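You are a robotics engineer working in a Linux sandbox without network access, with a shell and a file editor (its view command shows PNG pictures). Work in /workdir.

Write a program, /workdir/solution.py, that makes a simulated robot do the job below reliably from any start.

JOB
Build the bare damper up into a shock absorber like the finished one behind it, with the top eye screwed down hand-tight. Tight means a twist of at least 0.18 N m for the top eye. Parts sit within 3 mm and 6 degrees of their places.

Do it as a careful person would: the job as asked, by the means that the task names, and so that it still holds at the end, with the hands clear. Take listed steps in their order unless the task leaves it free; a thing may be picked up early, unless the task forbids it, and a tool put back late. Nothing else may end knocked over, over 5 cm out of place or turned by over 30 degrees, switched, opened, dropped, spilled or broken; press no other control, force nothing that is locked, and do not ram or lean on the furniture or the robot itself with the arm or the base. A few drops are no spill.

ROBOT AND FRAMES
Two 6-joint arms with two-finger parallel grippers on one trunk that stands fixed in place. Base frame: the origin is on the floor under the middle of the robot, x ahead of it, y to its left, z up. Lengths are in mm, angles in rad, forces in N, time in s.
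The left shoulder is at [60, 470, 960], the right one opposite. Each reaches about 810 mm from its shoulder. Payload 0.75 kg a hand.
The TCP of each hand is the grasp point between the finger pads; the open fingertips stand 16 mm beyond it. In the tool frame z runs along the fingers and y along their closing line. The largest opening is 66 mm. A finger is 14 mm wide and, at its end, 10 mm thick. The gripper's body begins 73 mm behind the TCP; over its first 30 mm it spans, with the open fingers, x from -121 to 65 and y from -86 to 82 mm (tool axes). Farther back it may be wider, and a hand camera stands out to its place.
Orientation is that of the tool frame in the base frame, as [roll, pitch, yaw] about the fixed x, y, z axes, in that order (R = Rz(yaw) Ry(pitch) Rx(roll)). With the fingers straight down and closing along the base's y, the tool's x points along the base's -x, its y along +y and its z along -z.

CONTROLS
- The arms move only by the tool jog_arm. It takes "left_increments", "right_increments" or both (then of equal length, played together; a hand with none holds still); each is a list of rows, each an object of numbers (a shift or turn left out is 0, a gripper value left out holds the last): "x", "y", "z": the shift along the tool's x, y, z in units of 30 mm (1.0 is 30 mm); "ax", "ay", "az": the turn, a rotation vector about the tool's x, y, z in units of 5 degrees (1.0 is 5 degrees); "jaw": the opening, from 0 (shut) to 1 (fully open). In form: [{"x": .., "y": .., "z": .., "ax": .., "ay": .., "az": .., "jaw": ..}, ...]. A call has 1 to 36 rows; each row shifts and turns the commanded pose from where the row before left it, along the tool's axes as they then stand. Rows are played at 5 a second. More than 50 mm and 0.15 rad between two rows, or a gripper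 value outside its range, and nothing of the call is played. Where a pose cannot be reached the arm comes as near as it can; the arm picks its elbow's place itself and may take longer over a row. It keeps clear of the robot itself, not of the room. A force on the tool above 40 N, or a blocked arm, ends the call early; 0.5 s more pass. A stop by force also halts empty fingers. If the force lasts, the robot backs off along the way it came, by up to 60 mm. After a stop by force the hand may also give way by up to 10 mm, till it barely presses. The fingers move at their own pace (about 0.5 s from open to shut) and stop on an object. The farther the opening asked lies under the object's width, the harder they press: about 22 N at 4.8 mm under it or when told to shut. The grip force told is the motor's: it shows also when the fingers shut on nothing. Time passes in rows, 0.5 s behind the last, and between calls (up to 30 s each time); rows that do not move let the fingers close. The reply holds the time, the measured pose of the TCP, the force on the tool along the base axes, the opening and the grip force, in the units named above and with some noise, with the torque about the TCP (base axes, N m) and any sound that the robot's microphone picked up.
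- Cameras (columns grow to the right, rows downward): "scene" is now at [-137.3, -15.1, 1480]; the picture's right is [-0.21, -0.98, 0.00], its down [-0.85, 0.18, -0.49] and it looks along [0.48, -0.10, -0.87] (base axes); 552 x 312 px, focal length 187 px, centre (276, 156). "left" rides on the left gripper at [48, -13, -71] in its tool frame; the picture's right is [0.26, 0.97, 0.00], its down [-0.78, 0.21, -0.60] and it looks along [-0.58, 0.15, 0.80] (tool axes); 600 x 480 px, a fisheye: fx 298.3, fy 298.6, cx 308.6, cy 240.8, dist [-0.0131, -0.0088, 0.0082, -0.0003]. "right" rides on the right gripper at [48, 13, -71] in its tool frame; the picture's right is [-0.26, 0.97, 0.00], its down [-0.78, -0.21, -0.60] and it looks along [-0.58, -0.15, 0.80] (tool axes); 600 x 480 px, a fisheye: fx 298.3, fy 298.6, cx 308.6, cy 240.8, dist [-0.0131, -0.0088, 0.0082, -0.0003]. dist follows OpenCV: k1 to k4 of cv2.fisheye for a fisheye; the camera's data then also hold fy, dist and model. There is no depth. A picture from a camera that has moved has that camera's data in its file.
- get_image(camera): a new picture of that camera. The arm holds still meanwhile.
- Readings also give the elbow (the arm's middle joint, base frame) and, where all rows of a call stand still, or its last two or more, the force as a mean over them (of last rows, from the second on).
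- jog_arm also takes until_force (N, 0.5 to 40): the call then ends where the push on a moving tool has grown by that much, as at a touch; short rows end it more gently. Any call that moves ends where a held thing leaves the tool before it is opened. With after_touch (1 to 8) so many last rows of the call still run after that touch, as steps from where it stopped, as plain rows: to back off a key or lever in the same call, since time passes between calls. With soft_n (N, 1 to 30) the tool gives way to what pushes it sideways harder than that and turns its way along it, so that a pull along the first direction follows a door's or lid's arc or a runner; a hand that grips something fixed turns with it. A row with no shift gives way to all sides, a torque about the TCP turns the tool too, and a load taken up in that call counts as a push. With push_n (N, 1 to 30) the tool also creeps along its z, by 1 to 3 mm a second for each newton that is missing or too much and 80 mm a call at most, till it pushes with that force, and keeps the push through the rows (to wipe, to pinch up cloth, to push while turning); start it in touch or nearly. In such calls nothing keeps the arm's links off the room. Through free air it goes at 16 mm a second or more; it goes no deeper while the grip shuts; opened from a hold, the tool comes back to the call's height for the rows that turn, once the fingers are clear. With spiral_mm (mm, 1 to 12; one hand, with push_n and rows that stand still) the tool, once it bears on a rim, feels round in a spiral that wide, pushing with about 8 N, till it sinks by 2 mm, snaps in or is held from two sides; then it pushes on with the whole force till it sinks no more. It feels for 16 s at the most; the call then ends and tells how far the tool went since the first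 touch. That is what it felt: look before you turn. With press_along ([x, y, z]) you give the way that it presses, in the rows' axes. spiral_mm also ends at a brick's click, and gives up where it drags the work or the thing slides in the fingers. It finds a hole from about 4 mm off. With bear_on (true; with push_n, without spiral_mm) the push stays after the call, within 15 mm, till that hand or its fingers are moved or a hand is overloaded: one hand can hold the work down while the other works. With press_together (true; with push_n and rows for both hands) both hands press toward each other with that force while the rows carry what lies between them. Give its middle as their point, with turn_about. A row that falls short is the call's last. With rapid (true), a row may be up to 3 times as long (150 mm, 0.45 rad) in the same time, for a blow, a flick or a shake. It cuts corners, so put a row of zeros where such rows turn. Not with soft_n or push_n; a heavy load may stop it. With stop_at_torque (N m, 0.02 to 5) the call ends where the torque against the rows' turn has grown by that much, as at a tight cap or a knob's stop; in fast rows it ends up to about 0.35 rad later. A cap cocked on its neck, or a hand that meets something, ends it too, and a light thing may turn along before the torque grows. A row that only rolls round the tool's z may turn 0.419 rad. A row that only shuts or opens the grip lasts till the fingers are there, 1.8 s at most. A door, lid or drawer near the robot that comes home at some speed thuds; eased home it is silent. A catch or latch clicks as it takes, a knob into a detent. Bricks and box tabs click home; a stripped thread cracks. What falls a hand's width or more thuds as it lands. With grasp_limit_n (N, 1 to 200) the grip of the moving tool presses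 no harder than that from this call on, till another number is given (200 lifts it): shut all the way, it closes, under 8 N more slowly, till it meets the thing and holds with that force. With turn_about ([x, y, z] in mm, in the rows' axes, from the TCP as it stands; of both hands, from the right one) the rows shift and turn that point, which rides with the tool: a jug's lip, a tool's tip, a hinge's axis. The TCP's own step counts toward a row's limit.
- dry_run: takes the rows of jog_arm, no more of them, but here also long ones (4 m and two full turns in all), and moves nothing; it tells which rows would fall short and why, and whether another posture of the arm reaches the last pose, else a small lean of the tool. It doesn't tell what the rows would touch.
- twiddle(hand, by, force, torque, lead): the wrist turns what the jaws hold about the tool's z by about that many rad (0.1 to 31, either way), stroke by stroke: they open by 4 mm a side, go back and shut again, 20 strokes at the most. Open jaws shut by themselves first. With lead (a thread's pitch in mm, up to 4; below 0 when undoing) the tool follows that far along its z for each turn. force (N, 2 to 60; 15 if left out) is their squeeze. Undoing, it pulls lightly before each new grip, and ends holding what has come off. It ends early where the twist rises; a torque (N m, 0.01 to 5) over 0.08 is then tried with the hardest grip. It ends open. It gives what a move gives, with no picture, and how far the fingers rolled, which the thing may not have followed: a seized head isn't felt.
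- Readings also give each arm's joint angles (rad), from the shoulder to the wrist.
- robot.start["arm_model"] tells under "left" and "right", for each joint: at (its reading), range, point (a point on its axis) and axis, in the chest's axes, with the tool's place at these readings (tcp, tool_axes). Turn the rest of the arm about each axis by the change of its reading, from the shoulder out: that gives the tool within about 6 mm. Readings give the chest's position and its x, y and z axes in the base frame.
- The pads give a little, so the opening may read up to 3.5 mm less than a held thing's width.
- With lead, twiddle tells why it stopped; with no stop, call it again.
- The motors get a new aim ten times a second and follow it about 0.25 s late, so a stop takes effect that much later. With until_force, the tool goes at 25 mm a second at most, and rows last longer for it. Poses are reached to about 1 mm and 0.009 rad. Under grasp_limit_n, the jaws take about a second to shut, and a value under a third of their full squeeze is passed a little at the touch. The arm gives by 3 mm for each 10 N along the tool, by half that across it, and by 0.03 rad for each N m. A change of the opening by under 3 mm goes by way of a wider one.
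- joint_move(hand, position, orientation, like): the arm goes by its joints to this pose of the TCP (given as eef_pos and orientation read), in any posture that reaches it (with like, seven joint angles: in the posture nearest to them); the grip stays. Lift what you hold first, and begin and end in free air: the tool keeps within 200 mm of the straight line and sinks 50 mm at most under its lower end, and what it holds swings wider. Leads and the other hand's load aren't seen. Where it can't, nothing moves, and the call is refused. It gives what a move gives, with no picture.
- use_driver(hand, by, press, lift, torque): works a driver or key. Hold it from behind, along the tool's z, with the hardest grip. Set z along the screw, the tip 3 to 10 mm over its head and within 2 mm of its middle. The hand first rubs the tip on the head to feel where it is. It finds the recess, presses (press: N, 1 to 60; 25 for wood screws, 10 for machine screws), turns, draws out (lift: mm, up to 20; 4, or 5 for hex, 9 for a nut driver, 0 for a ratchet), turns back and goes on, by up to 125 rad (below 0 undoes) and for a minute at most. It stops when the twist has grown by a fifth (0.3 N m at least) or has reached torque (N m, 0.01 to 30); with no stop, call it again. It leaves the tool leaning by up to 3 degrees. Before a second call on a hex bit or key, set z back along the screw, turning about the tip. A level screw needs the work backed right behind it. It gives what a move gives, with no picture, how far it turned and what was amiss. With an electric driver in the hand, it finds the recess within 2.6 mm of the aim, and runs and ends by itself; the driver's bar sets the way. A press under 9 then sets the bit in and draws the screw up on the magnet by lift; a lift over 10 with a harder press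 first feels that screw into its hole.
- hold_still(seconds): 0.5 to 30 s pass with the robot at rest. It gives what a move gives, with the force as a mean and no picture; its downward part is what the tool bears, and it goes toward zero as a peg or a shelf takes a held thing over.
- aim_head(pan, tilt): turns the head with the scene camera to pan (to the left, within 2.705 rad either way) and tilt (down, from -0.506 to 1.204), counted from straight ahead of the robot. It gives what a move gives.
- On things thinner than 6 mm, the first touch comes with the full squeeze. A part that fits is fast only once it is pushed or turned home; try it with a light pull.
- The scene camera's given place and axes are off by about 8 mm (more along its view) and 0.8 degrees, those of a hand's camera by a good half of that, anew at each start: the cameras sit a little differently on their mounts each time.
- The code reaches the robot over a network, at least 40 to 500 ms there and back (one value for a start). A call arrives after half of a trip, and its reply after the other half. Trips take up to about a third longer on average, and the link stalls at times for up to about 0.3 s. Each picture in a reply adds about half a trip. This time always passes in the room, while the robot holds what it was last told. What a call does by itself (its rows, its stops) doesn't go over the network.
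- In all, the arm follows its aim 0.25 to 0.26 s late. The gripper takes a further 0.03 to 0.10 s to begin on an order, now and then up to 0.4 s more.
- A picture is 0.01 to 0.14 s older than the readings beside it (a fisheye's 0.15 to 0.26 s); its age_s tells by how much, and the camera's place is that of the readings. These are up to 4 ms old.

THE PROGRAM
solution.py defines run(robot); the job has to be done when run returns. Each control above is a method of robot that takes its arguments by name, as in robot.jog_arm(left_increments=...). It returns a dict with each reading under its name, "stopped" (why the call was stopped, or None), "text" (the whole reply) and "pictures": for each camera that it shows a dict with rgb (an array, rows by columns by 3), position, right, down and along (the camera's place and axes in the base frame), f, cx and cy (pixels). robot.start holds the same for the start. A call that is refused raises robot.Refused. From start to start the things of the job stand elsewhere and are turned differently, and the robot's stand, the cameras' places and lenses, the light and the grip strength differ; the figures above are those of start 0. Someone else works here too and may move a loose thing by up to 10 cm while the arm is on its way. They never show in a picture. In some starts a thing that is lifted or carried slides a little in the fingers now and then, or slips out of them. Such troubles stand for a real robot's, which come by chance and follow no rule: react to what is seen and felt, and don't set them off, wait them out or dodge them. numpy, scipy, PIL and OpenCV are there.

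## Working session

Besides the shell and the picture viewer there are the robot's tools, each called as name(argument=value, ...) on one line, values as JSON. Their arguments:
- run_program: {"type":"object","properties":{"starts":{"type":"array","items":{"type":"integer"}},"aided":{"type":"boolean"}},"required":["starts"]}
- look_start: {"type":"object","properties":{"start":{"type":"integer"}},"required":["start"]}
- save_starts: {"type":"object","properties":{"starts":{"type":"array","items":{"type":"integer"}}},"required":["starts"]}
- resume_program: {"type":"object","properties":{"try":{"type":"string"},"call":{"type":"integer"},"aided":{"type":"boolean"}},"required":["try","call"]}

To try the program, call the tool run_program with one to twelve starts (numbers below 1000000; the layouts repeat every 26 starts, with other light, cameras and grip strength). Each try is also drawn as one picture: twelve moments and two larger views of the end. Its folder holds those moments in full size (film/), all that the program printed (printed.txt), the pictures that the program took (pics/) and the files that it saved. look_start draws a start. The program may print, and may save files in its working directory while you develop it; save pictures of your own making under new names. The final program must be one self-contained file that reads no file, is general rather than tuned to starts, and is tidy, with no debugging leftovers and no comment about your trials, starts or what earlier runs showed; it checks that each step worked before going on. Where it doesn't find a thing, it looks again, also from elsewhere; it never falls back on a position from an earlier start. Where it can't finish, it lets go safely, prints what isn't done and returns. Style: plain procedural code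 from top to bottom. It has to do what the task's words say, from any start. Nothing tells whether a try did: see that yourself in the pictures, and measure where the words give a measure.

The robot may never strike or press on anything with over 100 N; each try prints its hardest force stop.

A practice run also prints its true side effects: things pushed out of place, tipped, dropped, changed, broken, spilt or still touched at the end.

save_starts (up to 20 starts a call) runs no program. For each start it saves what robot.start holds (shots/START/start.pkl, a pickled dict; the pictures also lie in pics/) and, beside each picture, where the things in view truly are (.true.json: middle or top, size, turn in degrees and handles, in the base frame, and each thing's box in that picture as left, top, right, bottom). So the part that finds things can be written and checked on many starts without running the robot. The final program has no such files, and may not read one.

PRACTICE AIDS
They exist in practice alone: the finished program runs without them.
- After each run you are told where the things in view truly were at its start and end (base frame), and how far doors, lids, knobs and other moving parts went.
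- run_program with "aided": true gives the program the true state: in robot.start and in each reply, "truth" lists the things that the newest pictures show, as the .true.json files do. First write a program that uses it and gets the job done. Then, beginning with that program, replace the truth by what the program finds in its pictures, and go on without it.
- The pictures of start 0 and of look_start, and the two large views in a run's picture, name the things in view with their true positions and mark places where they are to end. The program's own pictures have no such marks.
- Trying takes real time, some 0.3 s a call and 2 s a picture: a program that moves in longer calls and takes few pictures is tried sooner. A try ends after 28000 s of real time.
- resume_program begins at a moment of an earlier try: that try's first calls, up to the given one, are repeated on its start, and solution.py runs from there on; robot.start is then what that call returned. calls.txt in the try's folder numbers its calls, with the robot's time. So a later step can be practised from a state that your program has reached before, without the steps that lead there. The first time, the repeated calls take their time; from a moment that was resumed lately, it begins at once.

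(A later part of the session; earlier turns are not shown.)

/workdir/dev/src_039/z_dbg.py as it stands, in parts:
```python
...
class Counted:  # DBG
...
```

```bash
cd /workdir; sed -n 1330,1660p solution.py
```

```text
def lowest_foot(hand):
    """How far down the held part can be carried before it is seated or the rod would meet the gripper."""
    rod = pillars()[3:4]
    heights = np.arange(PARTS[now.held.name].seat, ROD_TIP, 2)
    return next(height for height in heights if clearance(carry(over_rod(hand, height), HAND_BULK), rod) > 5)


def aim(hand, height, ahead=0.0):
    """Bring the held part's foot down to this height over the damper, again if need be, till it is well met."""
    allowance = np.zeros(3)
    for tolerance, gain in ((1.0, 0.3), (1.3, 0.7), (1.6, 0.7), (2, 0)):
        glide(hand, pose(allowance) @ over_rod(hand, height + 10, ahead))
        target = over_rod(hand, height, ahead)
        glide(hand, pose(allowance) @ target)
        miss = (held_frame(hand) - target @ now.held.pose)[:3, 3] * [1, 1, 0]
        if abs(miss @ target[:3, 1]) < tolerance and np.linalg.norm(miss) < tolerance + 0.8:
            return
        allowance -= gain * miss


def wiggle_down(hand, height, ahead=0.0, swings=(0.016, 0.016)):
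    """Sink slowly till the held part's foot would be at this height, while the wrist swings it round a little."""
    start = now.command[hand]
    way = joints_for(hand, over_rod(hand, height, ahead)) - read_joints(hand)
    shares = np.linspace(0, 1, 35)[1:, None]
    phases, fading = np.arange(len(shares)) * np.pi / 3, np.minimum(np.minimum(shares, 1 - shares) * 8, 1)
    postures = start + shares * way
    postures[:, 3:5] += fading * swings * np.column_stack([np.cos(phases), np.sin(phases)])
    follow(hand, list(postures), 25)


def well_held():
    """Whether the part still lies in the fingers much as it was taken."""
    shift = twist_of(inverse(now.held.taken) @ now.held.pose)
    pad = np.array(PARTS[now.held.name].pad)
    grip = carry(inverse(now.held.pose), pad) - carry(inverse(now.held.taken), pad)
    return np.linalg.norm(shift[3:5]) < 0.17 and np.linalg.norm(grip) < 7


def enter(hand, name):
    """Work the held part over the edge that it has to pass. True if it went in."""
    part = PARTS[name]
    if name == "top eye":
        aim(hand, part.gate + 3, -1.5)
        wiggle_down(hand, part.gate - 3, -1.5, (0.01, 0.004))
        if foot_height(hand) > part.gate - 2:
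            wiggle_down(hand, part.gate - 5, 1.5, (0.014, 0.006))
    else:
        aim(hand, part.gate + 3)
    for _ in range(2):
        wiggle_down(hand, part.gate - 10)
        look_at_held(hand)
        if off_axis(hand) > 3.5 or held_frame(hand)[2, 2] < np.cos(0.16):
            return False
        if foot_height(hand) < part.gate - 6:
            break
    return foot_height(hand) < part.gate - 4.5


def carry_down(hand):
    """Lower the held part along the damper, a stretch at a time, and feel for the way where it sticks."""
    goal = lowest_foot(hand)
    while foot_height(hand) > goal + 4:
        before = foot_height(hand)
        aimed = max(before - 22, goal - 2)
        glide(hand, over_rod(hand, aimed), 4, free=False)
        if foot_height(hand) > aimed + 6:
            wiggle_down(hand, max(aimed, foot_height(hand) - 8))
            look_at_held(hand)
            if foot_height(hand) > max(before - 3, goal + 4):
                return False
    return True


def draw_off(hand):
    """Lift the held part till it is over the edge that it has to pass."""
    glide(hand, raised(tool_pose(hand), PARTS[now.held.name].gate + 18 - foot_height(hand)), free=False)
    if now.adrift[hand]:
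        anchor(hand)


def put_on(hand, name, tilt):
    """Thread the held part onto the damper and carry it down as far as the hand can. True if that worked."""
    travel(hand, hover_pose(hand, name, tilt)[1])
    sight_damper(look_at_held(hand))
    for _ in range(4):
        if not well_held():
            break
        if name == "collar":
            glide(hand, over_rod(hand, PARTS[name].gate + 19), 8)
            sight_damper(look_at_held(hand))
        if (name == "spring" or enter(hand, name)) and carry_down(hand):
            return True
        draw_off(hand)
        sight_damper(look_at_held(hand))
    return False


def put_back():
    """Stand the held part where it last stood on the table."""
    hand = now.held.hand
    if off_axis(hand) < 15:
        glide(hand, raised(tool_pose(hand), max(ROD_TIP + 18 - foot_height(hand), 0)), free=False)
    put_down(STANDING, all_round(now.stood[now.held.name]))


def let_go(hand):
    """Open the fingers and lift them clear of the rod."""
    name, now.held = now.held.name, None
    set_fingers(hand, grip_gap(name))
    tool = tool_pose(hand)
    glide(hand, raised(tool, max(TABLE + ROD_TIP + 45 - tool[2, 3], 45)), 12, free=False)


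def seated(frame, height):
    """Whether a pose, counted from the damper's, is upright on its axis at this height."""
    return abs(frame[2, 3] - height - 0.7) < 3 and np.hypot(*frame[:2, 3]) < 3.5 and frame[2, 2] > np.cos(0.08)


def find_on_damper(hand, name, height):
    """Look at the damper from the side for a part that should be at this height.

    Gives its pose counted from the damper's, or None if it is not on it.
    """
    part, best, best_score = PARTS[name], None, 0.45
    upright = [now.damper @ pose(height * Z, turn(heading * Z)) for heading in HEADINGS.get(name, (0,))]
    higher = [raised(frame, rise) for frame in upright for rise in np.arange(9, part.gate - height + 6, 9)]
    for swing in (0, 0.7, -0.7):
        now.fitted[name] = pose(height * Z)
        travel(hand, viewpoint(hand, now.damper[:3, 3] + (height / 2 + 50) * Z, 0.85, 200, swing), 66)
        del now.fitted[name]
        view = look(hand)
        view["screens"] = placed(upright[0], post(part.radius + 1, 0, part.height, "core"))
        sight_damper(view)
        view["screens"] = placed(now.damper, DAMPER)
        for guesses, tilt, handicap in ((upright, 0.02, 0), (higher, 0.1, 0.03)):
            found, score, _ = best_fit([view], SHAPES[name], guesses, np.diag([1, 1, 4, tilt, tilt, 0.25]))
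            if score - handicap > best_score:
                best, best_score = inverse(now.damper) @ found, score - handicap
        if best_score > 0.52 and seated(best, height):
            break
    return best


def heed_bump(hand):
    """Note where the hand was held up. If it is empty, take none of the parts on the table for granted."""
    now.bumps.append(tool_pose(hand))
    for name, frame in list(now.loose.items()):
        if frame[2, 3] < TABLE + 20 and not now.held:
            forget(name)


def install(name):
    """Bring a part to its place on the damper, and see that it is there."""
    for _ in range(8):
        try:
            if now.held:
                put_back()
            hand, tilt = take(name)
            if not put_on(hand, name, tilt):
                continue
            now.last_seen[name] = held_frame(hand)[:3, 3]
            let_go(hand)
        except Blocked as bump:
            print(f"Looking again, as {bump}.")
            heed_bump(bump.hand)
            continue
        except Lost as loss:
            print(f"Looking again, as {loss}.")
            hand = loss.hand
            if loss.name != name or np.linalg.norm(now.last_seen[name][:2] - now.damper[:2, 3]) > 25:
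                continue
        frame = find_on_damper(hand, name, PARTS[name].seat)
        if frame is not None and seated(frame, PARTS[name].seat):
            now.fitted[name] = frame
            return
        if frame is not None:
            now.loose[name], now.rest[name] = now.damper @ frame, STANDING
    raise Unfinished(f"the {name} does not go onto the damper")


# ---------------------------------------------------------------- screwing the top eye down

EYE_HOME = PARTS["cap"].seat + PARTS["cap"].height
TIGHT = 0.42  # N m beyond the wrist's own friction: well over the 0.18 asked, as the reading is rough
STROKE_END = 1.6  # the wrist's angle where a stroke ends


def around_eye(hand, heading, rise=0):
    """The tool pose with the fingers upright on either side of the top eye's ring."""
    foot = now.damper[:3, 3] + (EYE_HOME + 3 + rise) * Z
    return leaned(hand, holding_pose("top eye", foot, 0, heading), foot + 32 * Z)


def roll(hand, angle, step, sink=0, **options):
    """Turn the wrist alone, while the hand sinks a little. True if it went all the way."""
    start = now.command[hand]
    lower = start + joints_for(hand, raised(tool_pose(hand), -sink)) - read_joints(hand)
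    postures = np.linspace(lower, lower + [0, 0, 0, 0, 0, angle], int(abs(angle) / step) + 2)
    frames = [chain(joints)[-1] for joints in (start, *postures[1:])]
    now.command[hand] = postures[-1]
    rows = [row(twist_of(inverse(first) @ second)) for first, second in zip(frames, frames[1:])]
    return jog(hand, rows + [row()] * 3, **options)


def twist_felt(hand):
    """The torque against the wrist's turning clockwise, its own friction included."""
    return -np.array(now.reading[hand + "_torque"]) @ chain(read_joints(hand))[-1][:3, 2]


def tighten(hand, friction):
    """Turn on by small steps. True once the twist is that of a tight eye."""
    for step in range(16):
        roll(hand, 0.05, 0.06)
        twist = twist_felt(hand) - friction
        if twist > TIGHT:
            print(f"The top eye stands a twist of {twist:.2f} N m.")
            return True
        if step > 3 and twist < 0.1:
            break
    return False


def grip_eye(hand):
    """Lower the open fingers round the top eye and shut them on its flat sides. True if they hold it so."""
    for _ in range(3):
        if now.adrift[hand]:
            glide(hand, raised(tool_pose(hand), 12), free=False)
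            anchor(hand)
        heading = bearing(-tool_pose(hand)[:, 0])
        miss = tool_pose(hand)[:3, 3] - around_eye(hand, heading)[:3, 3]
        if np.hypot(*miss[:2]) > 2.5 or abs(miss[2]) > 5:
            glide(hand, around_eye(hand, heading, 10))
            glide(hand, around_eye(hand, heading), 3)
        set_fingers(hand, 0)
        width = opening(hand)
        if 16 < width < 25:
            return True
        set_fingers(hand, 56)
        if width < 16:
            break
        roll(hand, -np.sign(read_joints(hand)[5]) * np.pi / 2, 0.4)
    return False


def turn_eye(hand, way, strokes):
    """Turn the top eye by half turns, down (way 1) or up (way -1), and lift the hand off it.

    Gives the number of strokes after which it was tight, or 0.
    """
    eye = now.damper @ now.fitted["top eye"]
    heading = min(bearing(eye[:, 0]) + np.array([0, np.pi]),
                  key=lambda heading: abs(joints_for(hand, around_eye(hand, heading))[5] + way))
    travel(hand, around_eye(hand, heading, 35), 56)
    roll(hand, -0.1, 0.2)
    roll(hand, 0.1, 0.06)
    friction, tight_after = max(twist_felt(hand), 0.08), 0
    for stroke in range(1, strokes + 1):
        if not grip_eye(hand):
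            break
        angle = way * STROKE_END - read_joints(hand)[5]
        if way > 0:
            ran = roll(hand, angle, 0.15, sink=2 if stroke == 1 else 0.6, stop_at_torque=0.22)
            if (not ran or twist_felt(hand) - friction > 0.2) and tighten(hand, friction):
                tight_after = stroke
        else:
            roll(hand, angle, 0.15, sink=-0.6)
        set_fingers(hand, 56)
        if tight_after:
            break
        if way * read_joints(hand)[5] > 0.3:
            roll(hand, -way * np.pi, 0.4)
    glide(hand, raised(tool_pose(hand), 45), 12, free=False)
    return tight_after


def screw_down():
    """Screw the top eye down till it is tight, and see that it then sits on the cap."""
    hand = min(SIDE, key=lambda hand: np.linalg.norm(now.damper[:3, 3] - shoulder(hand) - now.errors[hand][6:9]))
    for _ in range(3):
        strokes = turn_eye(hand, 1, 16)
        frame = find_on_damper(hand, "top eye", EYE_HOME)
        if frame is None:
            install("top eye")
            continue
        now.fitted["top eye"] = frame
        if strokes and seated(frame, EYE_HOME):
            return
        if strokes:
            print("The top eye is stuck before it is down; it is undone and started anew.")
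            turn_eye(hand, -1, strokes + 1)
    raise Unfinished("the top eye does not get tight on the cap")


# ---------------------------------------------------------------- the job

def clear_hands():
    """Put down what is still held, and take both hands away from the work."""
    try:
        if now.held:
            put_back()
    except (Unfinished, now.robot.Refused) as trouble:
        print("The part in the hand was not put back:", trouble)
    for hand in SIDE:
        if now.damper is not None and not now.held:
            park(hand)


def run(robot):
    begin(robot)
    to_do = [f"fit the {name}" for name in PARTS] + ["screw the top eye down"]
    try:
        survey()
        for name in PARTS:
            install(name)
            to_do.pop(0)
        screw_down()
        print("The shock absorber is built and its top eye is tight.")
    except (Unfinished, robot.Refused) as trouble:
        print(f"Stopped, as {trouble}. Not done: {', '.join(to_do)}.")
    clear_hands()
```

```bash
cd /workdir; cat dev/mp.py; cat src/b.sh; cat src/z_dbg.py | head -150; cut -c1-200 runs/039_start138/calls.txt | sed -n 66,100p; ls runs/039_start138/pics | grep png | tr '\n' ' '
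```

```text
import sys, json
from PIL import Image, ImageDraw
run, names = sys.argv[1], sys.argv[2:]
rows=(len(names)+3)//4
W=Image.new('RGB',(4*450,rows*360))
for k,n in enumerate(names):
    i=Image.open(f'/workdir/runs/{run}/pics/{n}.png').convert('RGB').rotate(180).resize((450,360))
    d=json.load(open(f'/workdir/runs/{run}/pics/{n}.json'))
    ImageDraw.Draw(i).text((5,5),n+' '+str([round(v) for v in d['position']]),fill=(255,255,0))
    W.paste(i,((k%4)*450,(k//4)*360))
W.save('/workdir/dev/m.png')
#!/bin/bash
cd /workdir/src; ./mk.sh f_work.py g_screw.py p_lib.py h_run.py; python3 -c "import ast;ast.parse(open('/workdir/solution.py').read())"
import pickle, time, os  # DBG
np.set_printoptions(precision=2, suppress=True, linewidth=170)  # DBG
DEG = np.array([1, 1, 1, 57.3, 57.3, 57.3])  # DBG
VIEWS = []; LOG = open('log.txt', 'w') if __name__ != 'builtins' else None  # DBG
def note(*a):  # DBG
    print("%5.1f" % getattr(now, "reading", {}).get("clock", 0), *[("%.2f" % v if isinstance(v, (float, np.floating)) else v) for v in a], file=LOG, flush=True)  # DBG
def keep_view(view):  # DBG
    view["n"] = len(VIEWS); view["marks"] = []; view["opening"] = opening(view["hand"]) if "hand" in view else 0; VIEWS.append(view)  # DBG
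    view["mount"] = now.mount.get(view.get("hand"))  # DBG
    view["state"] = {k: pickle.loads(pickle.dumps(getattr(now, k))) for k in ("damper", "fitted", "loose", "held", "errors", "doubt", "finished") if hasattr(now, k)}  # DBG
    note("picture", view["n"], view.get("hand"))  # DBG
def overlay(view, shape, frame):  # DBG
    eye = carry(inverse(frame), view["pose"][:3, 3]); P = outline(shape, eye)[0]; P = P[~hidden(shape, P, eye)]  # DBG
    view.get("marks", []).append(project(view, carry(inverse(view["pose"]) @ frame, P)).astype(np.float32))  # DBG
def dump():  # DBG
    pickle.dump([{k: v for k, v in w.items() if k not in ("soft", "cues", "free")} for w in VIEWS], open("views.pkl", "wb"))  # DBG
def extras(r):  # DBG
    return {k: v for k, v in r.items() if not any(w in k for w in ("eef_pos", "orientation", "left_", "right_", "chest", "head pan", "text", "pictures", "clock", "stopped", "truth", "joints allow", "taken"))}  # DBG
class Counted:  # DBG
    def __init__(s, robot, n=0): s.robot, s.n, s.start, s.Refused = robot, n, robot.start, robot.Refused  # DBG
    def __getattr__(s, name):  # DBG
        def call(**kw):  # DBG
            s.n += 1; r = getattr(s.robot, name)(**kw)  # DBG
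            if r.get("truth") and name == "get_image": note("  truth", [(t["name"].split()[-1], t["centre"], t["yaw"], t["tilt"]) for t in r["truth"] if t["name"].endswith(WATCH[0])])  # DBG
            if "heard" in r: note("  HEARD", r["heard"])  # DBG
            return r  # DBG
        return call  # DBG
WATCH = ["top eye"]  # DBG
def checkpoint(tag):  # DBG
    note("checkpoint", tag, "call", now.robot.n)  # DBG
    if tag in PARTS: WATCH[0] = tag  # DBG
    pickle.dump((now.robot.n, {k: v for k, v in vars(now).items() if k not in ("robot", "views")}), open("state_%s.pkl" % tag.split()[-1], "wb"))  # DBG
def restore(robot, path):  # DBG
    n, state = pickle.load(open(path, "rb")); vars(now).update(state); now.robot = Counted(robot, n)  # DBG
VERBOSE = False  # DBG
66 226.3 s jog_arm
67 230.4 s jog_arm
68 234.4 s jog_arm
69 234.9 s get_image
70 242.6 s jog_arm
71 248.3 s jog_arm
72 248.9 s get_image
73 253.4 s jog_arm
74 253.9 s get_image
75 257.6 s jog_arm
76 260.1 s jog_arm
77 261.9 s jog_arm
78 265.5 s jog_arm
79 268.3 s jog_arm
80 269.6 s joint_move
81 270.1 s get_image
82 276.2 s jog_arm
83 283.4 s jog_arm
84 284.0 s get_image
85 292.0 s jog_arm
86 298.9 s jog_arm
87 299.4 s get_image
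88 307.3 s jog_arm
89 315.6 s jog_arm
90 317.2 s jog_arm
91 317.7 s get_image
92 327.1 s jog_arm
93 329.4 s jog_arm
94 329.9 s get_image
95 338.3 s jog_arm
96 345.9 s jog_arm
97 346.4 s get_image
98 356.4 s jog_arm
000_left.png 000_right.png 000_scene.png 009_scene.png 012_left.png 015_left.png 018_left.png 021_left.png 025_right.png 028_right.png 031_right.png 034_right.png 035_scene.png 039_scene.png 040_right.png 042_right.png 049_right.png 051_right.png 057_right.png 062_right.png 063_scene.png 067_scene.png 068_right.png 070_right.png 076_right.png 081_right.png 090_right.png 094_left.png 096_left.png 104_left.png 108_right.png 112_left.png 117_right.png 120_right.png 124_left.png 
```

```bash
cd /workdir; python3 dev/mp.py 039_start140 042_left 044_left 047_left 050_left 052_left 058_left 063_left 041_scene
```

```text
(no output)
```

View /workdir/dev/m.png

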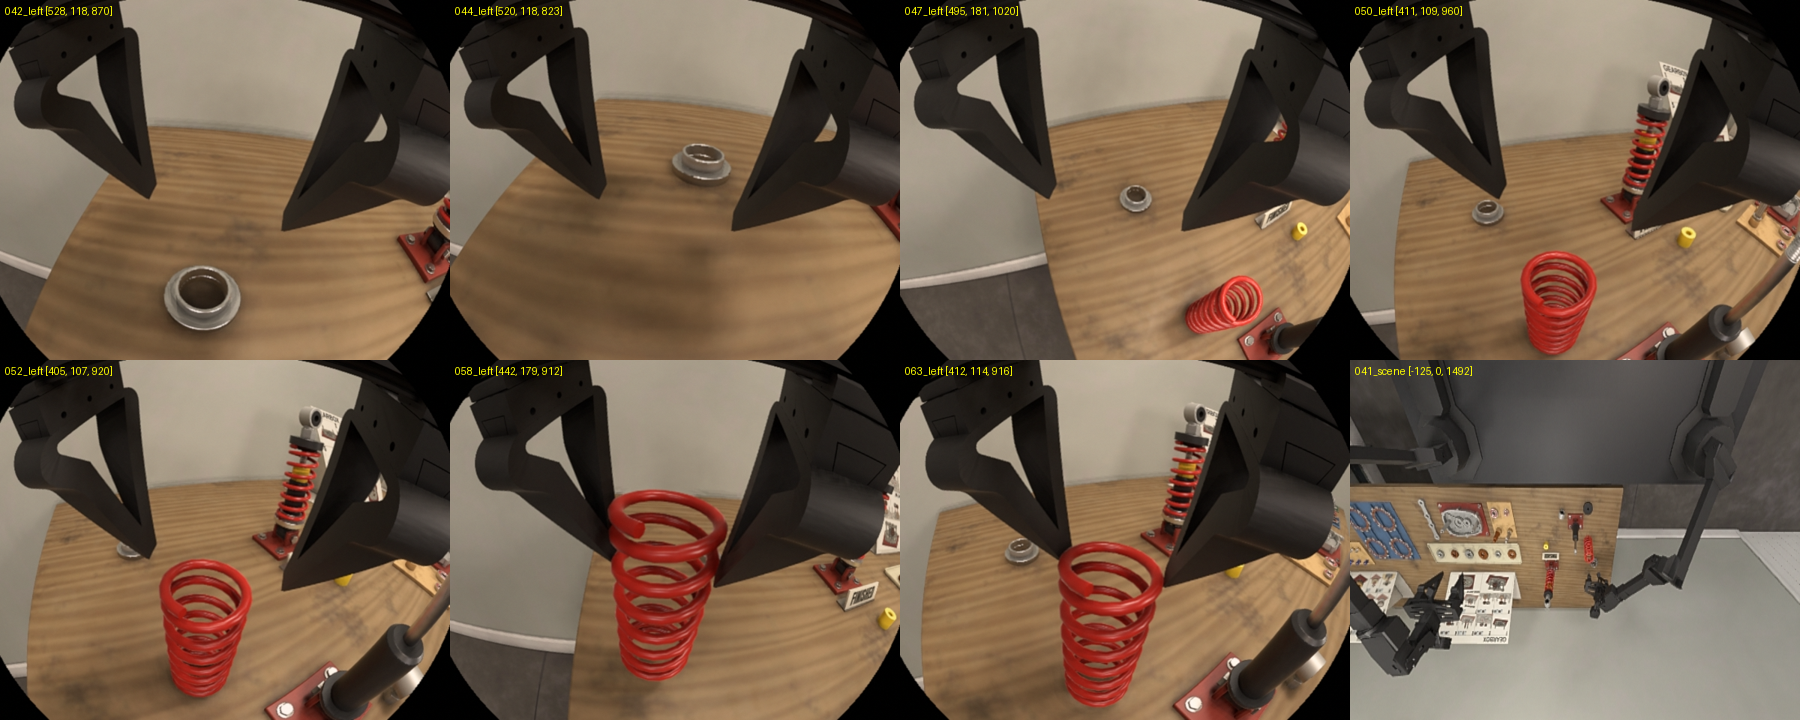

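```bash
cd /workdir; cat src/mk.sh; ls src; grep -n "DBG" src/f_work.py src/h_run.py src/d_move.py | cut -c1-260
```

```text
#!/bin/bash
# mk.sh last.py : build the practice version of solution.py
cd /workdir/src; cat a_geom.py z_dbg.py b_see.py c_find.py d_move.py e_start.py "$@" > ../solution.py
a_geom.py
b.sh
b_see.py
c_find.py
d_move.py
e_start.py
f_work.py
fin.py
g_screw.py
h_run.py
mk.sh
p_eye.py
p_eye2.py
p_eye3.py
p_flip.py
p_flip2.py
p_grip.py
p_ins.py
p_lib.py
p_miss.py
p_mot.py
p_near.py
p_run.py
p_scr.py
p_sh.py
p_top.py
z_dbg.py
src/f_work.py:28:            note("close look", other, twist_of(inverse(frame) @ found) * DEG, score)  # DBG
src/f_work.py:52:        note("head: spring", spot - place, colour, least)  # DBG
src/f_work.py:78:    note("gripped", name, opening(hand), now.reading[hand + "_gripper_force"])  # DBG
src/f_work.py:126:        note("=== stand up", name, direct.cost, direct.hand, detour.cost, detour.hand, least)  # DBG
src/f_work.py:158:        note("=== tip over", name, height, plan.cost, plan.hand, (inverse(plan.start) @ plan.tool)[:3, 2], plan.tool[2, 0])  # DBG
src/f_work.py:178:    note("=== shift aside", name, plan.cost, plan.hand)  # DBG
src/f_work.py:199:            note("=== plan", name, plan.cost, plan.hand, np.degrees(plan.tilt), np.degrees(bearing(-plan.tool[:, 0])))  # DBG
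src/f_work.py:223:    overlay(view, SHAPES[name], tool @ now.held.pose)  # DBG
src/f_work.py:224:    note("in hand", name, twist_of(inverse(before) @ now.held.pose) * DEG, now.held.pose[:3, 3], best_merit, opening(hand))  # DBG
src/f_work.py:264:        note("aimed", miss)  # DBG
src/f_work.py:270:def where(hand, tag):  # DBG
src/f_work.py:271:    f = held_frame(hand); away = unit(np.cross(tool_pose(hand)[:3, 1], Z)); R = np.array([away, np.cross(Z, away), Z])  # DBG
src/f_work.py:272:    note("   ", tag, "foot", R @ (f[:3, 3] - now.damper[:3, 3]), "tip", np.degrees(-R @ f[:3, 2])[:2], "F", R @ now.reading[hand + "_contact_force"])  # DBG
src/f_work.py:299:        where(hand, "aim")  # DBG
src/f_work.py:305:    where(hand, "aim")  # DBG
src/f_work.py:308:        where(hand, "wiggled")  # DBG
src/f_work.py:310:        where(hand, "seen")  # DBG
src/f_work.py:325:        where(hand, "down")  # DBG
src/f_work.py:329:            where(hand, "felt")  # DBG
src/f_work.py:398:            note("seat", name, twist_of(inverse(now.damper) @ found) * DEG, score)  # DBG
src/f_work.py:399:            if guesses is upright: overlay(view, SHAPES[name], found)  # DBG
src/h_run.py:21:            checkpoint(name)  # DBG
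src/h_run.py:24:        checkpoint("screw")  # DBG
src/h_run.py:29:    finally:  # DBG
src/h_run.py:30:        dump()  # DBG
src/d_move.py:87:            note("  jog", hand, options, now.reading["stopped"], extras(now.reading))  # DBG
src/d_move.py:151:    if VERBOSE: note("  glide", hand, np.r_[tool_pose(hand)[:3, 3] - target[:3, 3], twist_of(tool_pose(hand) @ inverse(target))[3:]] * DEG, now.reading[hand + "_contact_force"], ((joints - start) * 1000).round().astype(int), ((read_joints(han
src/d_move.py:180:    note("  route", hand, level, best[0])  # DBG
src/d_move.py:202:    note("came down to", tool_pose(hand)[2, 3] - target[2, 3])  # DBG
```

```bash
cd /workdir/src; ./b.sh; wc -l ../solution.py
```

```text
1735 ../solution.py
```

run_program(starts=[140,138], aided=true)

```text
start 140: the program ran to its end; ended at 545 s after 196 calls; force stops 0; side effects: none; picture: runs/040_start140/film.png
truly, at the start (base frame, mm): spring collar middle [596.0, 116.0, 739.0], turned 11.0 degrees; yellow bump stop middle [494.0, -172.0, 741.0], turned -109.0 degrees; red shock spring middle [472.0, 72.0, 787.0], turned -57.0 degrees; black spring cap middle [316.0, 64.0, 739.0], turned -138.0 degrees; top eye middle [332.0, -72.0, 754.0], turned -108.0 degrees; silver gear shaft middle [420.0, -365.0, 777.0], turned 90.0 degrees; small red-sealed bearing middle [335.0, -365.0, 742.0], turned 90.0 degrees
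truly, at the end (base frame, mm): spring collar middle [380.0, 0.0, 783.0], turned -29.0 degrees; yellow bump stop middle [380.0, 0.0, 856.0], turned -63.0 degrees; red shock spring middle [381.0, 0.0, 839.0], turned -68.0 degrees; black spring cap middle [380.0, 0.0, 900.0], turned 173.0 degrees; top eye middle [380.0, 0.0, 933.0], turned 163.0 degrees; brown gear shaft middle [420.0, -429.0, 777.0], turned 90.0 degrees; silver gear shaft middle [420.0, -365.0, 777.0], turned 90.0 degrees; large red-sealed bearing middle [335.0, -429.0, 744.0], turned 90.0 degrees; small red-sealed bearing middle [335.0, -365.0, 742.0], turned 90.0 degrees; shaft block middle [375.0, -397.0, 742.0], turned -90.0 degrees; small silver gear middle [545.0, -470.0, 740.0], turned 70.0 degrees; medium brown gear middle [545.0, -385.0, 740.0], turned -120.0 degrees
The top eye stands a twist of 0.45 N m.
The shock absorber is built and its top eye is tight.

start 138: the program ran to its end; ended at 690 s after 214 calls; force stops 0; side effects: none; picture: runs/040_start138/film.png
truly, at the start (base frame, mm): spring collar middle [421.0, -83.0, 739.0], turned 145.0 degrees; yellow bump stop middle [360.0, 71.0, 741.0], turned 0.0 degrees; red shock spring middle [435.0, 95.0, 787.0], turned -55.0 degrees; black spring cap middle [287.0, -174.0, 739.0], turned -135.0 degrees; top eye middle [353.0, 135.0, 754.0], turned -24.0 degrees
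truly, at the end (base frame, mm): spring collar middle [330.0, -50.0, 783.0], turned -124.0 degrees; yellow bump stop middle [330.0, -50.0, 856.0], turned 10.0 degrees; red shock spring middle [331.0, -51.0, 839.0], turned -71.0 degrees; black spring cap middle [330.0, -50.0, 900.0], turned -114.0 degrees; top eye middle [330.0, -50.0, 933.0], turned 82.0 degrees; silver gear shaft middle [370.0, -415.0, 777.0], turned 90.0 degrees; brown gear shaft middle [370.0, -479.0, 777.0], turned 90.0 degrees; small red-sealed bearing middle [285.0, -415.0, 742.0], turned 90.0 degrees; large red-sealed bearing middle [285.0, -479.0, 744.0], turned 90.0 degrees; shaft block middle [325.0, -447.0, 742.0], turned -90.0 degrees; medium brown gear middle [495.0, -435.0, 740.0], turned -120.0 degrees; small silver gear middle [495.0, -520.0, 740.0], turned 70.0 degrees; large brown gear middle [495.0, -610.0, 740.0], turned -52.0 degrees
Looking again, as the collar has left the fingers.
Looking again, as the cap has left the fingers.
The top eye stands a twist of 0.49 N m.
The shock absorber is built and its top eye is tight.
```

resume_program(try="039_start140", call=33, aided=true)

```text
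start 140: the program crashed; ended at 110 s after 0 calls; force stops 0; side effects: none; picture: runs/041_start140/film.png
truly, at the start (base frame, mm): spring collar middle [596.0, 116.0, 739.0], turned 11.0 degrees; yellow bump stop middle [494.0, -172.0, 741.0], turned -109.0 degrees; red shock spring middle [472.0, 72.0, 787.0], turned -57.0 degrees; black spring cap middle [316.0, 64.0, 739.0], turned -138.0 degrees; top eye middle [332.0, -72.0, 754.0], turned -108.0 degrees; silver gear shaft middle [420.0, -365.0, 777.0], turned 90.0 degrees; small red-sealed bearing middle [335.0, -365.0, 742.0], turned 90.0 degrees
truly, at the end (base frame, mm): spring collar middle [680.0, 81.0, 739.0], turned 11.0 degrees; yellow bump stop middle [494.0, -172.0, 741.0], turned -109.0 degrees; red shock spring middle [472.0, 72.0, 787.0], turned -57.0 degrees; black spring cap middle [316.0, 64.0, 739.0], turned -138.0 degrees; top eye middle [332.0, -72.0, 754.0], turned -108.0 degrees; brown gear shaft middle [420.0, -429.0, 777.0], turned 90.0 degrees; silver gear shaft middle [420.0, -365.0, 777.0], turned 90.0 degrees; large red-sealed bearing middle [335.0, -429.0, 744.0], turned 90.0 degrees; small red-sealed bearing middle [335.0, -365.0, 742.0], turned 90.0 degrees; shaft block middle [375.0, -397.0, 742.0], turned -90.0 degrees; small silver gear middle [545.0, -470.0, 740.0], turned 70.0 degrees; medium brown gear middle [545.0, -385.0, 740.0], turned -120.0 degrees
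Traceback (most recent call last):
  File "solution.py", line 1720, in run
    begin(robot)
    ~~~~~^^^^^^^
  File "solution.py", line 1073, in begin
    now.command = {hand: read_joints(hand) + SAG for hand in SIDE}
                         ~~~~~~~~~~~^^^^^^
  File "solution.py", line 107, in read_joints
    return np.array(now.reading[hand + "_joint angles"])[[0, 1, 3, 4, 5, 6]] * [side, 1, 1, side, 1, side]
                    ~~~~~~~~~~~^^^^^^^^^^^^^^^^^^^^^^^^
KeyError: 'right_joint angles'
```

```bash
cd /workdir; cat dev/load.py; python3 - <<'E'
import pickle
s=pickle.load(open('/workdir/shots/1/start.pkl','rb'))
print(s['arm_model']['left'])
E
```

```text
import pickle, re, sys, json, numpy as np, glob, os
SRC='/workdir/src/'
def code(extra=('f_work.py','g_screw.py')):
    g={}
    exec(''.join(open(SRC+f).read() for f in ('a_geom.py','z_dbg.py','b_see.py','c_find.py','d_move.py','e_start.py')+tuple(extra)),g); return g
def views(g,run):
    V=pickle.load(open(f'/workdir/runs/{run}/views.pkl','rb')); cv2=g['cv2']
    for v in V:
        v['soft']=cv2.GaussianBlur(16*np.sqrt(v['rgb'].astype(np.float32)+8),(0,0),0.6)
        v['free']=g['clear_of_fingers'](v,v['mount'],v['opening']) if v.get('hand') else np.ones(v['rgb'].shape[:2],np.float32)
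        v['screens']=[]
    return V
def truth(start):
    out={}
    for f in glob.glob(f'/workdir/shots/{start%26}/**/*.true.json',recursive=True):
        d=json.load(open(f))
        for t in (d if isinstance(d,list) else d.get('things',[])): out[t['name']]=t
    return outTraceback (most recent call last):
  File "<stdin>", line 3, in <module>
KeyError: 'arm_model'
```

```bash
cd /workdir; python3 - <<'E'
import pickle
s=pickle.load(open('/workdir/shots/1/start.pkl','rb'))
print(list(s.keys()))
for k in s:
    if 'model' in k or 'allow' in k: print(k, s[k])
E
cat src/h_run.py; cat src/p_lib.py; cat src/p_near.py
```

```text
['stopped', 'text', 'clock', 'left_eef_pos', 'left_orientation', 'left_contact_force', 'left_torque', 'left_gripper_width', 'left_gripper_force', 'left_joint angles', 'left_elbow', 'right_eef_pos', 'right_orientation', 'right_contact_force', 'right_torque', 'right_gripper_width', 'right_gripper_force', 'right_joint angles', 'right_elbow', 'chest position', 'chest axes', 'head pan, tilt', 'pictures']
# ---------------------------------------------------------------- the job

def clear_hands():
    """Put down what is still held, and take both hands away from the work."""
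    try:
        if now.held:
            put_back()
    except (Unfinished, now.robot.Refused) as trouble:
        print("The part in the hand was not put back:", trouble)
    for hand in SIDE:
        if now.damper is not None and not now.held:
            park(hand)


def run(robot):
    begin(robot)
    to_do = [f"fit the {name}" for name in PARTS] + ["screw the top eye down"]
    try:
        survey()
        for name in PARTS:
            checkpoint(name)  # DBG
            install(name)
            to_do.pop(0)
        checkpoint("screw")  # DBG
        screw_down()
        print("The shock absorber is built and its top eye is tight.")
    except (Unfinished, robot.Refused) as trouble:
        print(f"Stopped, as {trouble}. Not done: {', '.join(to_do)}.")
    finally:  # DBG
        dump()  # DBG
    clear_hands()
def say(hand, tag):  # DBG
    r = now.reading; t = tool_pose(hand)  # DBG
    note(tag, "tool", t[:3, 3] - now.damper[:3, 3], "lean", np.degrees(t[:2, 2]), "q5 %.2f" % read_joints(hand)[5], "F", r[hand + "_contact_force"], "twist", twist_felt(hand), "w", opening(hand), [(t["centre"], t["yaw"]) for t in r.get("truth", []) if t["name"] == "top eye"])  # DBG
rng = np.random.default_rng()
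real_spring_has_moved = spring_has_moved


def crowd(name, other):
    """Put other where the planned grip of name meets it, and go on believing it to be where it was."""
    plan = fitting_plan(name); old = now.loose[other]; place = now.loose[name][:3, 3]
    points = carry(plan.tool, bulk(plan.hand, grip_gap(name)))
    spots = []
    for _ in range(600):
        gap = rng.uniform(8, 45) if other != "spring" else rng.uniform(20, 60)
        spot = place + turn(rng.uniform(0, 7) * Z) @ X * (PARTS[name].radius + PARTS[other].radius + gap)
        local = carry(inverse(now.damper), spot)
        free = min(np.hypot(*(t[:2] - spot[:2])) - t[2] for t in pillars(other) if np.hypot(*(t[:2] - place[:2])) > 1) > PARTS[other].radius + 20
        hit = clearance(points, np.array([[*spot[:2], PARTS[other].radius, TABLE + PARTS[other].height]]))
        if free and local[0] > -90 and -265 < local[1] < 195 and hit < -4 and np.linalg.norm(spot - old[:3, 3]) > 45:
            spots.append(spot)
    if not spots:
        return False
    spots.sort(key=lambda s: np.linalg.norm(s - old[:3, 3]) > 105)
    grips = [holding_pose(other, np.zeros(3), tilt, heading) for tilt in (0, 0.4, 0.7) for heading in ALL_ROUND[::2]]
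    for spot in spots[:6]:
        move = moving_plans(other, [old], grips, STANDING, all_round(spot)[::2])[0]
        if move.cost < IMPOSSIBLE:
            if not pick(move.hand, other, move.tool):
                return False
            put_down(STANDING, all_round(spot)[::2])
            park(move.hand)
            print("crowded", name, "with", other, "moved", np.linalg.norm(spot - old[:3, 3]).round(), "offset", (spot - place).round())
            now.loose[other] = old
            return True
    return False


def run(robot):
    global spring_has_moved
    begin(robot)
    try:
        survey()
        for name in ("collar", "bump stop"):
            try:
                for other in PARTS:
                    if other not in now.loose and other not in now.fitted: find_again(other)
                others = ["spring", "cap"] if rng.random() < 0.75 else ["cap", "spring"]
                any(crowd(name, other) for other in others)
            except Unfinished as e:
                print("setup:", e)
                if now.held: put_back()
            head = rng.random() < 0.6
            spring_has_moved = real_spring_has_moved if head else (lambda wanted: False)
            checkpoint(name); t = now.reading["clock"]; spots = len(now.red_spots); bumps = len(now.bumps)
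            install(name)
            print(name, "head check", head, "alarms", len(now.red_spots) - spots, "bumps", len(now.bumps) - bumps, "time", round(now.reading["clock"] - t))
            spring_has_moved = real_spring_has_moved
        checkpoint("spring"); install("spring")
    except Unfinished as e:
        print("FAILED", e)
    finally:
        dump()
    for hand in SIDE: park(hand)
```

```bash
cd /workdir/src; cat > p_res.py <<'E'


whole_run = run


def run(robot):
    start = dict(robot.start)
    start.update(robot.jog_arm(left_increments=[{"z": -1.0}] * 4 + [{}] * 2, right_increments=[{}] * 6))
    counted = Counted(robot); counted.start = start
    whole_run(counted)
E
./mk.sh f_work.py g_screw.py p_lib.py h_run.py p_res.py; grep -n "def begin" -A4 e_start.py; ls /workdir/shots/1; grep -rn "1.19\|range" /workdir/dev/kin.py | head
```

```text
3:def begin(robot):
4-    now.robot, now.reading = robot, robot.start
5-    now.robot = Counted(robot)  # DBG
6-    now.command = {hand: read_joints(hand) + SAG for hand in SIDE}
7-    now.adrift = {hand: True for hand in SIDE}
pics
start.pkl
```

resume_program(try="039_start140", call=33, aided=true)

```text
start 140: the program ran to its end; ended at 525 s after 123 calls; force stops 0; side effects: none; picture: runs/042_start140/film.png
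truly, at the start (base frame, mm): spring collar middle [596.0, 116.0, 739.0], turned 11.0 degrees; yellow bump stop middle [494.0, -172.0, 741.0], turned -109.0 degrees; red shock spring middle [472.0, 72.0, 787.0], turned -57.0 degrees; black spring cap middle [316.0, 64.0, 739.0], turned -138.0 degrees; top eye middle [332.0, -72.0, 754.0], turned -108.0 degrees; silver gear shaft middle [420.0, -365.0, 777.0], turned 90.0 degrees; small red-sealed bearing middle [335.0, -365.0, 742.0], turned 90.0 degrees
truly, at the end (base frame, mm): spring collar middle [680.0, 81.0, 739.0], turned 11.0 degrees; yellow bump stop middle [494.0, -172.0, 741.0], turned -109.0 degrees; red shock spring middle [432.0, 168.0, 787.0], turned -41.0 degrees; black spring cap middle [316.0, 64.0, 739.0], turned -138.0 degrees; top eye middle [332.0, -72.0, 754.0], turned -108.0 degrees; brown gear shaft middle [420.0, -429.0, 777.0], turned 90.0 degrees; silver gear shaft middle [420.0, -365.0, 777.0], turned 90.0 degrees; large red-sealed bearing middle [335.0, -429.0, 744.0], turned 90.0 degrees; small red-sealed bearing middle [335.0, -365.0, 742.0], turned 90.0 degrees; shaft block middle [375.0, -397.0, 742.0], turned -90.0 degrees; small silver gear middle [545.0, -470.0, 740.0], turned 70.0 degrees; medium brown gear middle [545.0, -385.0, 740.0], turned -120.0 degrees
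Stopped, as the fingers do not get hold of the collar. Not done: fit the collar, fit the bump stop, fit the spring, fit the cap, fit the top eye, screw the top eye down.
```

```bash
cd /workdir; cut -c1-220 runs/042_start140/log.txt | grep -v "truth" | sed -n 20,140p; python3 - <<'E'
import pickle
s=pickle.load(open('/workdir/shots/1/start.pkl','rb'))
print(s['text'][:3000])
E
grep -rn "joints allow" dev/*.py runs/00*/printed.txt | head -5 | cut -c1-600
```

```text
160.0 damper right 0.70 [-17.95  10.96   6.84   2.56   1.88  -2.15]
160.0   route right 875 107.60
166.0 picture 6 right
166.0 damper right 0.73 [ 5.18  1.09 -2.25  0.64 -1.23 -1.  ]
166.0   route right 875 91.19
172.8 picture 7 right
172.8 damper right 0.74 [-0.01  1.09 -0.   -0.2  -0.23 -0.52]
172.8   route right 875 88.62
178.2 picture 8 right
178.2 damper right 0.74 [-0.82 -0.07 -0.86  0.05  0.1   0.06]
178.2 finished [ 606. -129.  730.] 1.45
178.2 finished [ 229.39 -151.7     1.85   -0.15   -0.04    0.13] 0.65
178.2   candidate spring 1.00 [469.36  83.8  729.6 ] -44.14 1.24 0.65
178.2   candidate bump stop 1.00 [ 506.65 -160.02  730.62] -0.32 0.84 0.83
178.2   candidate cap 1.00 [313.09  66.85 729.7 ] -0.32 1.27 0.78
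178.2   candidate collar 1.00 [313.11  66.46 739.53] 1.23 1.04 0.10
178.2   candidate collar 1.00 [679.3  104.4  728.42] -0.03 1.03 0.74
178.2   candidate top eye 1.00 [337.68 -69.41 729.45] 76.67 0.97 0.69
178.2   candidate top eye 1.00 [320.74  62.66 729.17] 1.80 0.83 0.23
178.2   candidate top eye 1.00 [ 252.24 -301.58  728.7 ] 91.52 0.71 0.37
178.2 checkpoint collar call 24
178.2 === plan collar 2000.45 right 12.00 -0.03
178.2 === shift aside collar 2000.03 right
178.2 === shift aside spring 0.11 left
178.2   route right 875 87.47
207.2   route left 875 53.02
212.6 picture 9 left
212.6 close look spring [ -0.98  -1.43   0.63   0.     0.   -12.73] 0.69
216.4 came down to 0.02
216.4 picture 10 left
216.4 close look spring [-0.47  0.09 -0.18  0.    0.   -0.24] 0.66
219.7 came down to 0.04
221.1 came down to -1.32
222.2 gripped spring 48.30 32.70
222.2   route left 875 34.72
225.3 picture 11 left
225.3 in hand spring [-0.13 -0.02 -4.01  0.03 -0.06  3.45] [37.13  0.   93.02] 0.63 48.30
230.8 === plan collar 2000.44 left 12.00 -0.03
230.8 === shift aside collar 2000.02 left
230.8 === shift aside spring 0.04 left
230.8   route left 900 36.17
255.3 picture 12 left
255.3 close look spring [ 1.01 -1.08  0.89 -0.    0.   -2.53] 0.68
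259.1 came down to -1.74
259.1 picture 13 left
259.1 close look spring [-0.55 -0.4  -0.17  0.    0.    7.32] 0.66
261.9 came down to 0.02
263.4 came down to 1.82
264.6 gripped spring 48.50 32.60
264.6   route left 875 47.48
268.3 picture 14 left
268.3 in hand spring [ 0.97 -0.35  0.19 -0.03 -0.3  -5.59] [ 3.37 -0.27 97.31] 0.66 48.50
274.2 === plan collar 2000.44 left 12.00 -0.03
274.2 === shift aside collar 2000.03 right
274.2 === shift aside spring 0.04 left
274.2   route left 900 38.89
296.3 picture 15 left
296.3 close look spring [-0.    1.11  1.79  0.   -0.   23.08] 0.67
299.4 came down to 2.31
299.4 picture 16 left
299.4 close look spring [ -0.15   0.19  -1.67   0.     0.   -55.58] 0.67
302.5 came down to 2.18
304.1 came down to 0.59
305.2 gripped spring 48.60 32.70
305.2   route left 875 49.66
308.9 picture 17 left
308.9 in hand spring [ 0.67  0.48  0.11  0.09 -0.09 16.42] [ 1.75  0.05 95.23] 0.63 48.60
314.2 === plan collar 2000.44 left 12.00 -0.03
314.2 === shift aside collar 2000.02 left
314.2 === shift aside spring 0.07 left
314.2   route left 900 38.84
337.2 picture 18 left
337.2 close look spring [-0.19  0.14  1.14  0.    0.   27.54] 0.65
340.2 came down to 0.44
340.2 picture 19 left
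340.2 close look spring [ -0.29  -0.45  -0.79   0.     0.   -47.43] 0.65
343.0 came down to 3.27
345.2 came down to 2.55
346.8 gripped spring 48.40 33.10
346.8   route left 875 46.75
351.1 picture 20 left
351.1 in hand spring [ 0.75  0.19 -0.    0.07 -0.06 14.48] [ 5.84 -0.38 98.21] 0.63 48.40
357.0 === plan collar 2000.44 left 12.00 -0.03
357.0 === shift aside collar 2000.03 right
357.0 === shift aside spring 0.05 left
357.0   route left 900 38.83
379.7 picture 21 left
379.7 close look spring [ 0.2   0.11  1.44  0.    0.   22.01] 0.68
382.9 came down to 1.21
382.9 picture 22 left
382.9 close look spring [ -0.02   0.15  -1.38   0.     0.   -39.76] 0.66
385.7 came down to 3.55
387.3 came down to 1.16
388.4 gripped spring 48.30 33.70
388.4   route left 875 48.15
392.5 picture 23 left
392.5 in hand spring [ 0.62  0.12  0.91  0.08 -0.21 18.89] [ 3.46 -0.32 95.93] 0.62 48.30
398.2 === plan collar 2000.44 left 12.00 -0.03
398.2 === shift aside collar 2000.02 left
398.2 === shift aside spring 0.07 left
398.2   route left 900 38.93
421.3 picture 24 left
421.3 close look spring [-1.15 -1.07  0.44  0.    0.   28.65] 0.66
424.7 came down to -1.04
424.7 picture 25 left
424.7 close look spring [ 0.08  0.46 -0.16  0.    0.   -0.53] 0.65
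427.4 came down to 2.22
429.0 came down to 1.53
430.2 gripped spring 48.20 32.30
430.2   route left 875 48.34
434.1 picture 26 left
434.1 in hand spring [ 0.89 -0.24  0.42 -0.02 -0.26 -6.48] [ 3.   -0.18 96.23] 0.66 48.20
439.8 === plan collar 2000.44 left 12.00 -0.03
439.8 === shift aside collar 2000.03 right
439.8 === shift aside spring 0.04 left
439.8   route left 900 38.85
459.1 picture 27 left
459.1 close look spring [-1.33 -0.79  0.86 -0.   -0.   -2.56] 0.67
462.5 came down to 1.78
462.5 picture 28 left
462.5 close look spring [ 0.06 -0.08  0.28  0.    0.    4.86] 0.66
clock: 0.0
left_eef_pos: [280.0, 72.9, 1108.8]
left_orientation: [3.122, -0.012, 3.137]
left_contact_force: [-0.1, 0.0, 0.2]
left_torque: [0.03, -0.02, -0.02]
left_gripper_width: 65.8
left_gripper_force: 0.1
left_joint angles: [1.063, 0.412, 0.0, 0.829, 0.002, 1.923, 1.059]
left_elbow: [144.5, 316.7, 1209.7]
right_eef_pos: [267.3, -110.8, 1074.5]
right_orientation: [-3.124, -0.01, -3.139]
right_contact_force: [-0.6, -0.9, -0.6]
right_torque: [0.02, 0.01, -0.01]
right_gripper_width: 66.0
right_gripper_force: 0.0
right_joint angles: [1.049, 0.215, 0.0, 1.244, 0.0, 1.703, 1.044]
right_elbow: [118.6, -363.3, 1237.8]
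chest position: [0.1, -0.1, 960.5]
chest axes: [[1.0, 0.0, 0.0], [0.0, 1.0, 0.0], [0.0, 0.0, 1.0]]
head pan, tilt: [-0.382, 0.911]
dev/solution_025.py:163:    return {k: v for k, v in r.items() if not any(w in k for w in ("eef_pos", "orientation", "left_", "right_", "chest", "head pan", "text", "pictures", "clock", "stopped", "truth", "joints allow", "taken"))}  # DBG
runs/004_start1/printed.txt:22:right joints allow a turn about the tool's z of: [1.92, -4.014]
runs/004_start1/printed.txt:26:['stopped', 'text', 'clock', 'left_eef_pos', 'left_orientation', 'left_contact_force', 'left_torque', 'left_gripper_width', 'left_gripper_force', 'left_joint angles', 'left_elbow', 'right_eef_pos', 'right_orientation', 'right_contact_force', 'right_torque', 'right_gripper_width', 'right_gripper_force', 'right_joint angles', 'right_elbow', "right joints allow a turn about the tool's z of", 'chest position', 'chest axes', 'head pan, tilt', 'truth', 'pictures']
```

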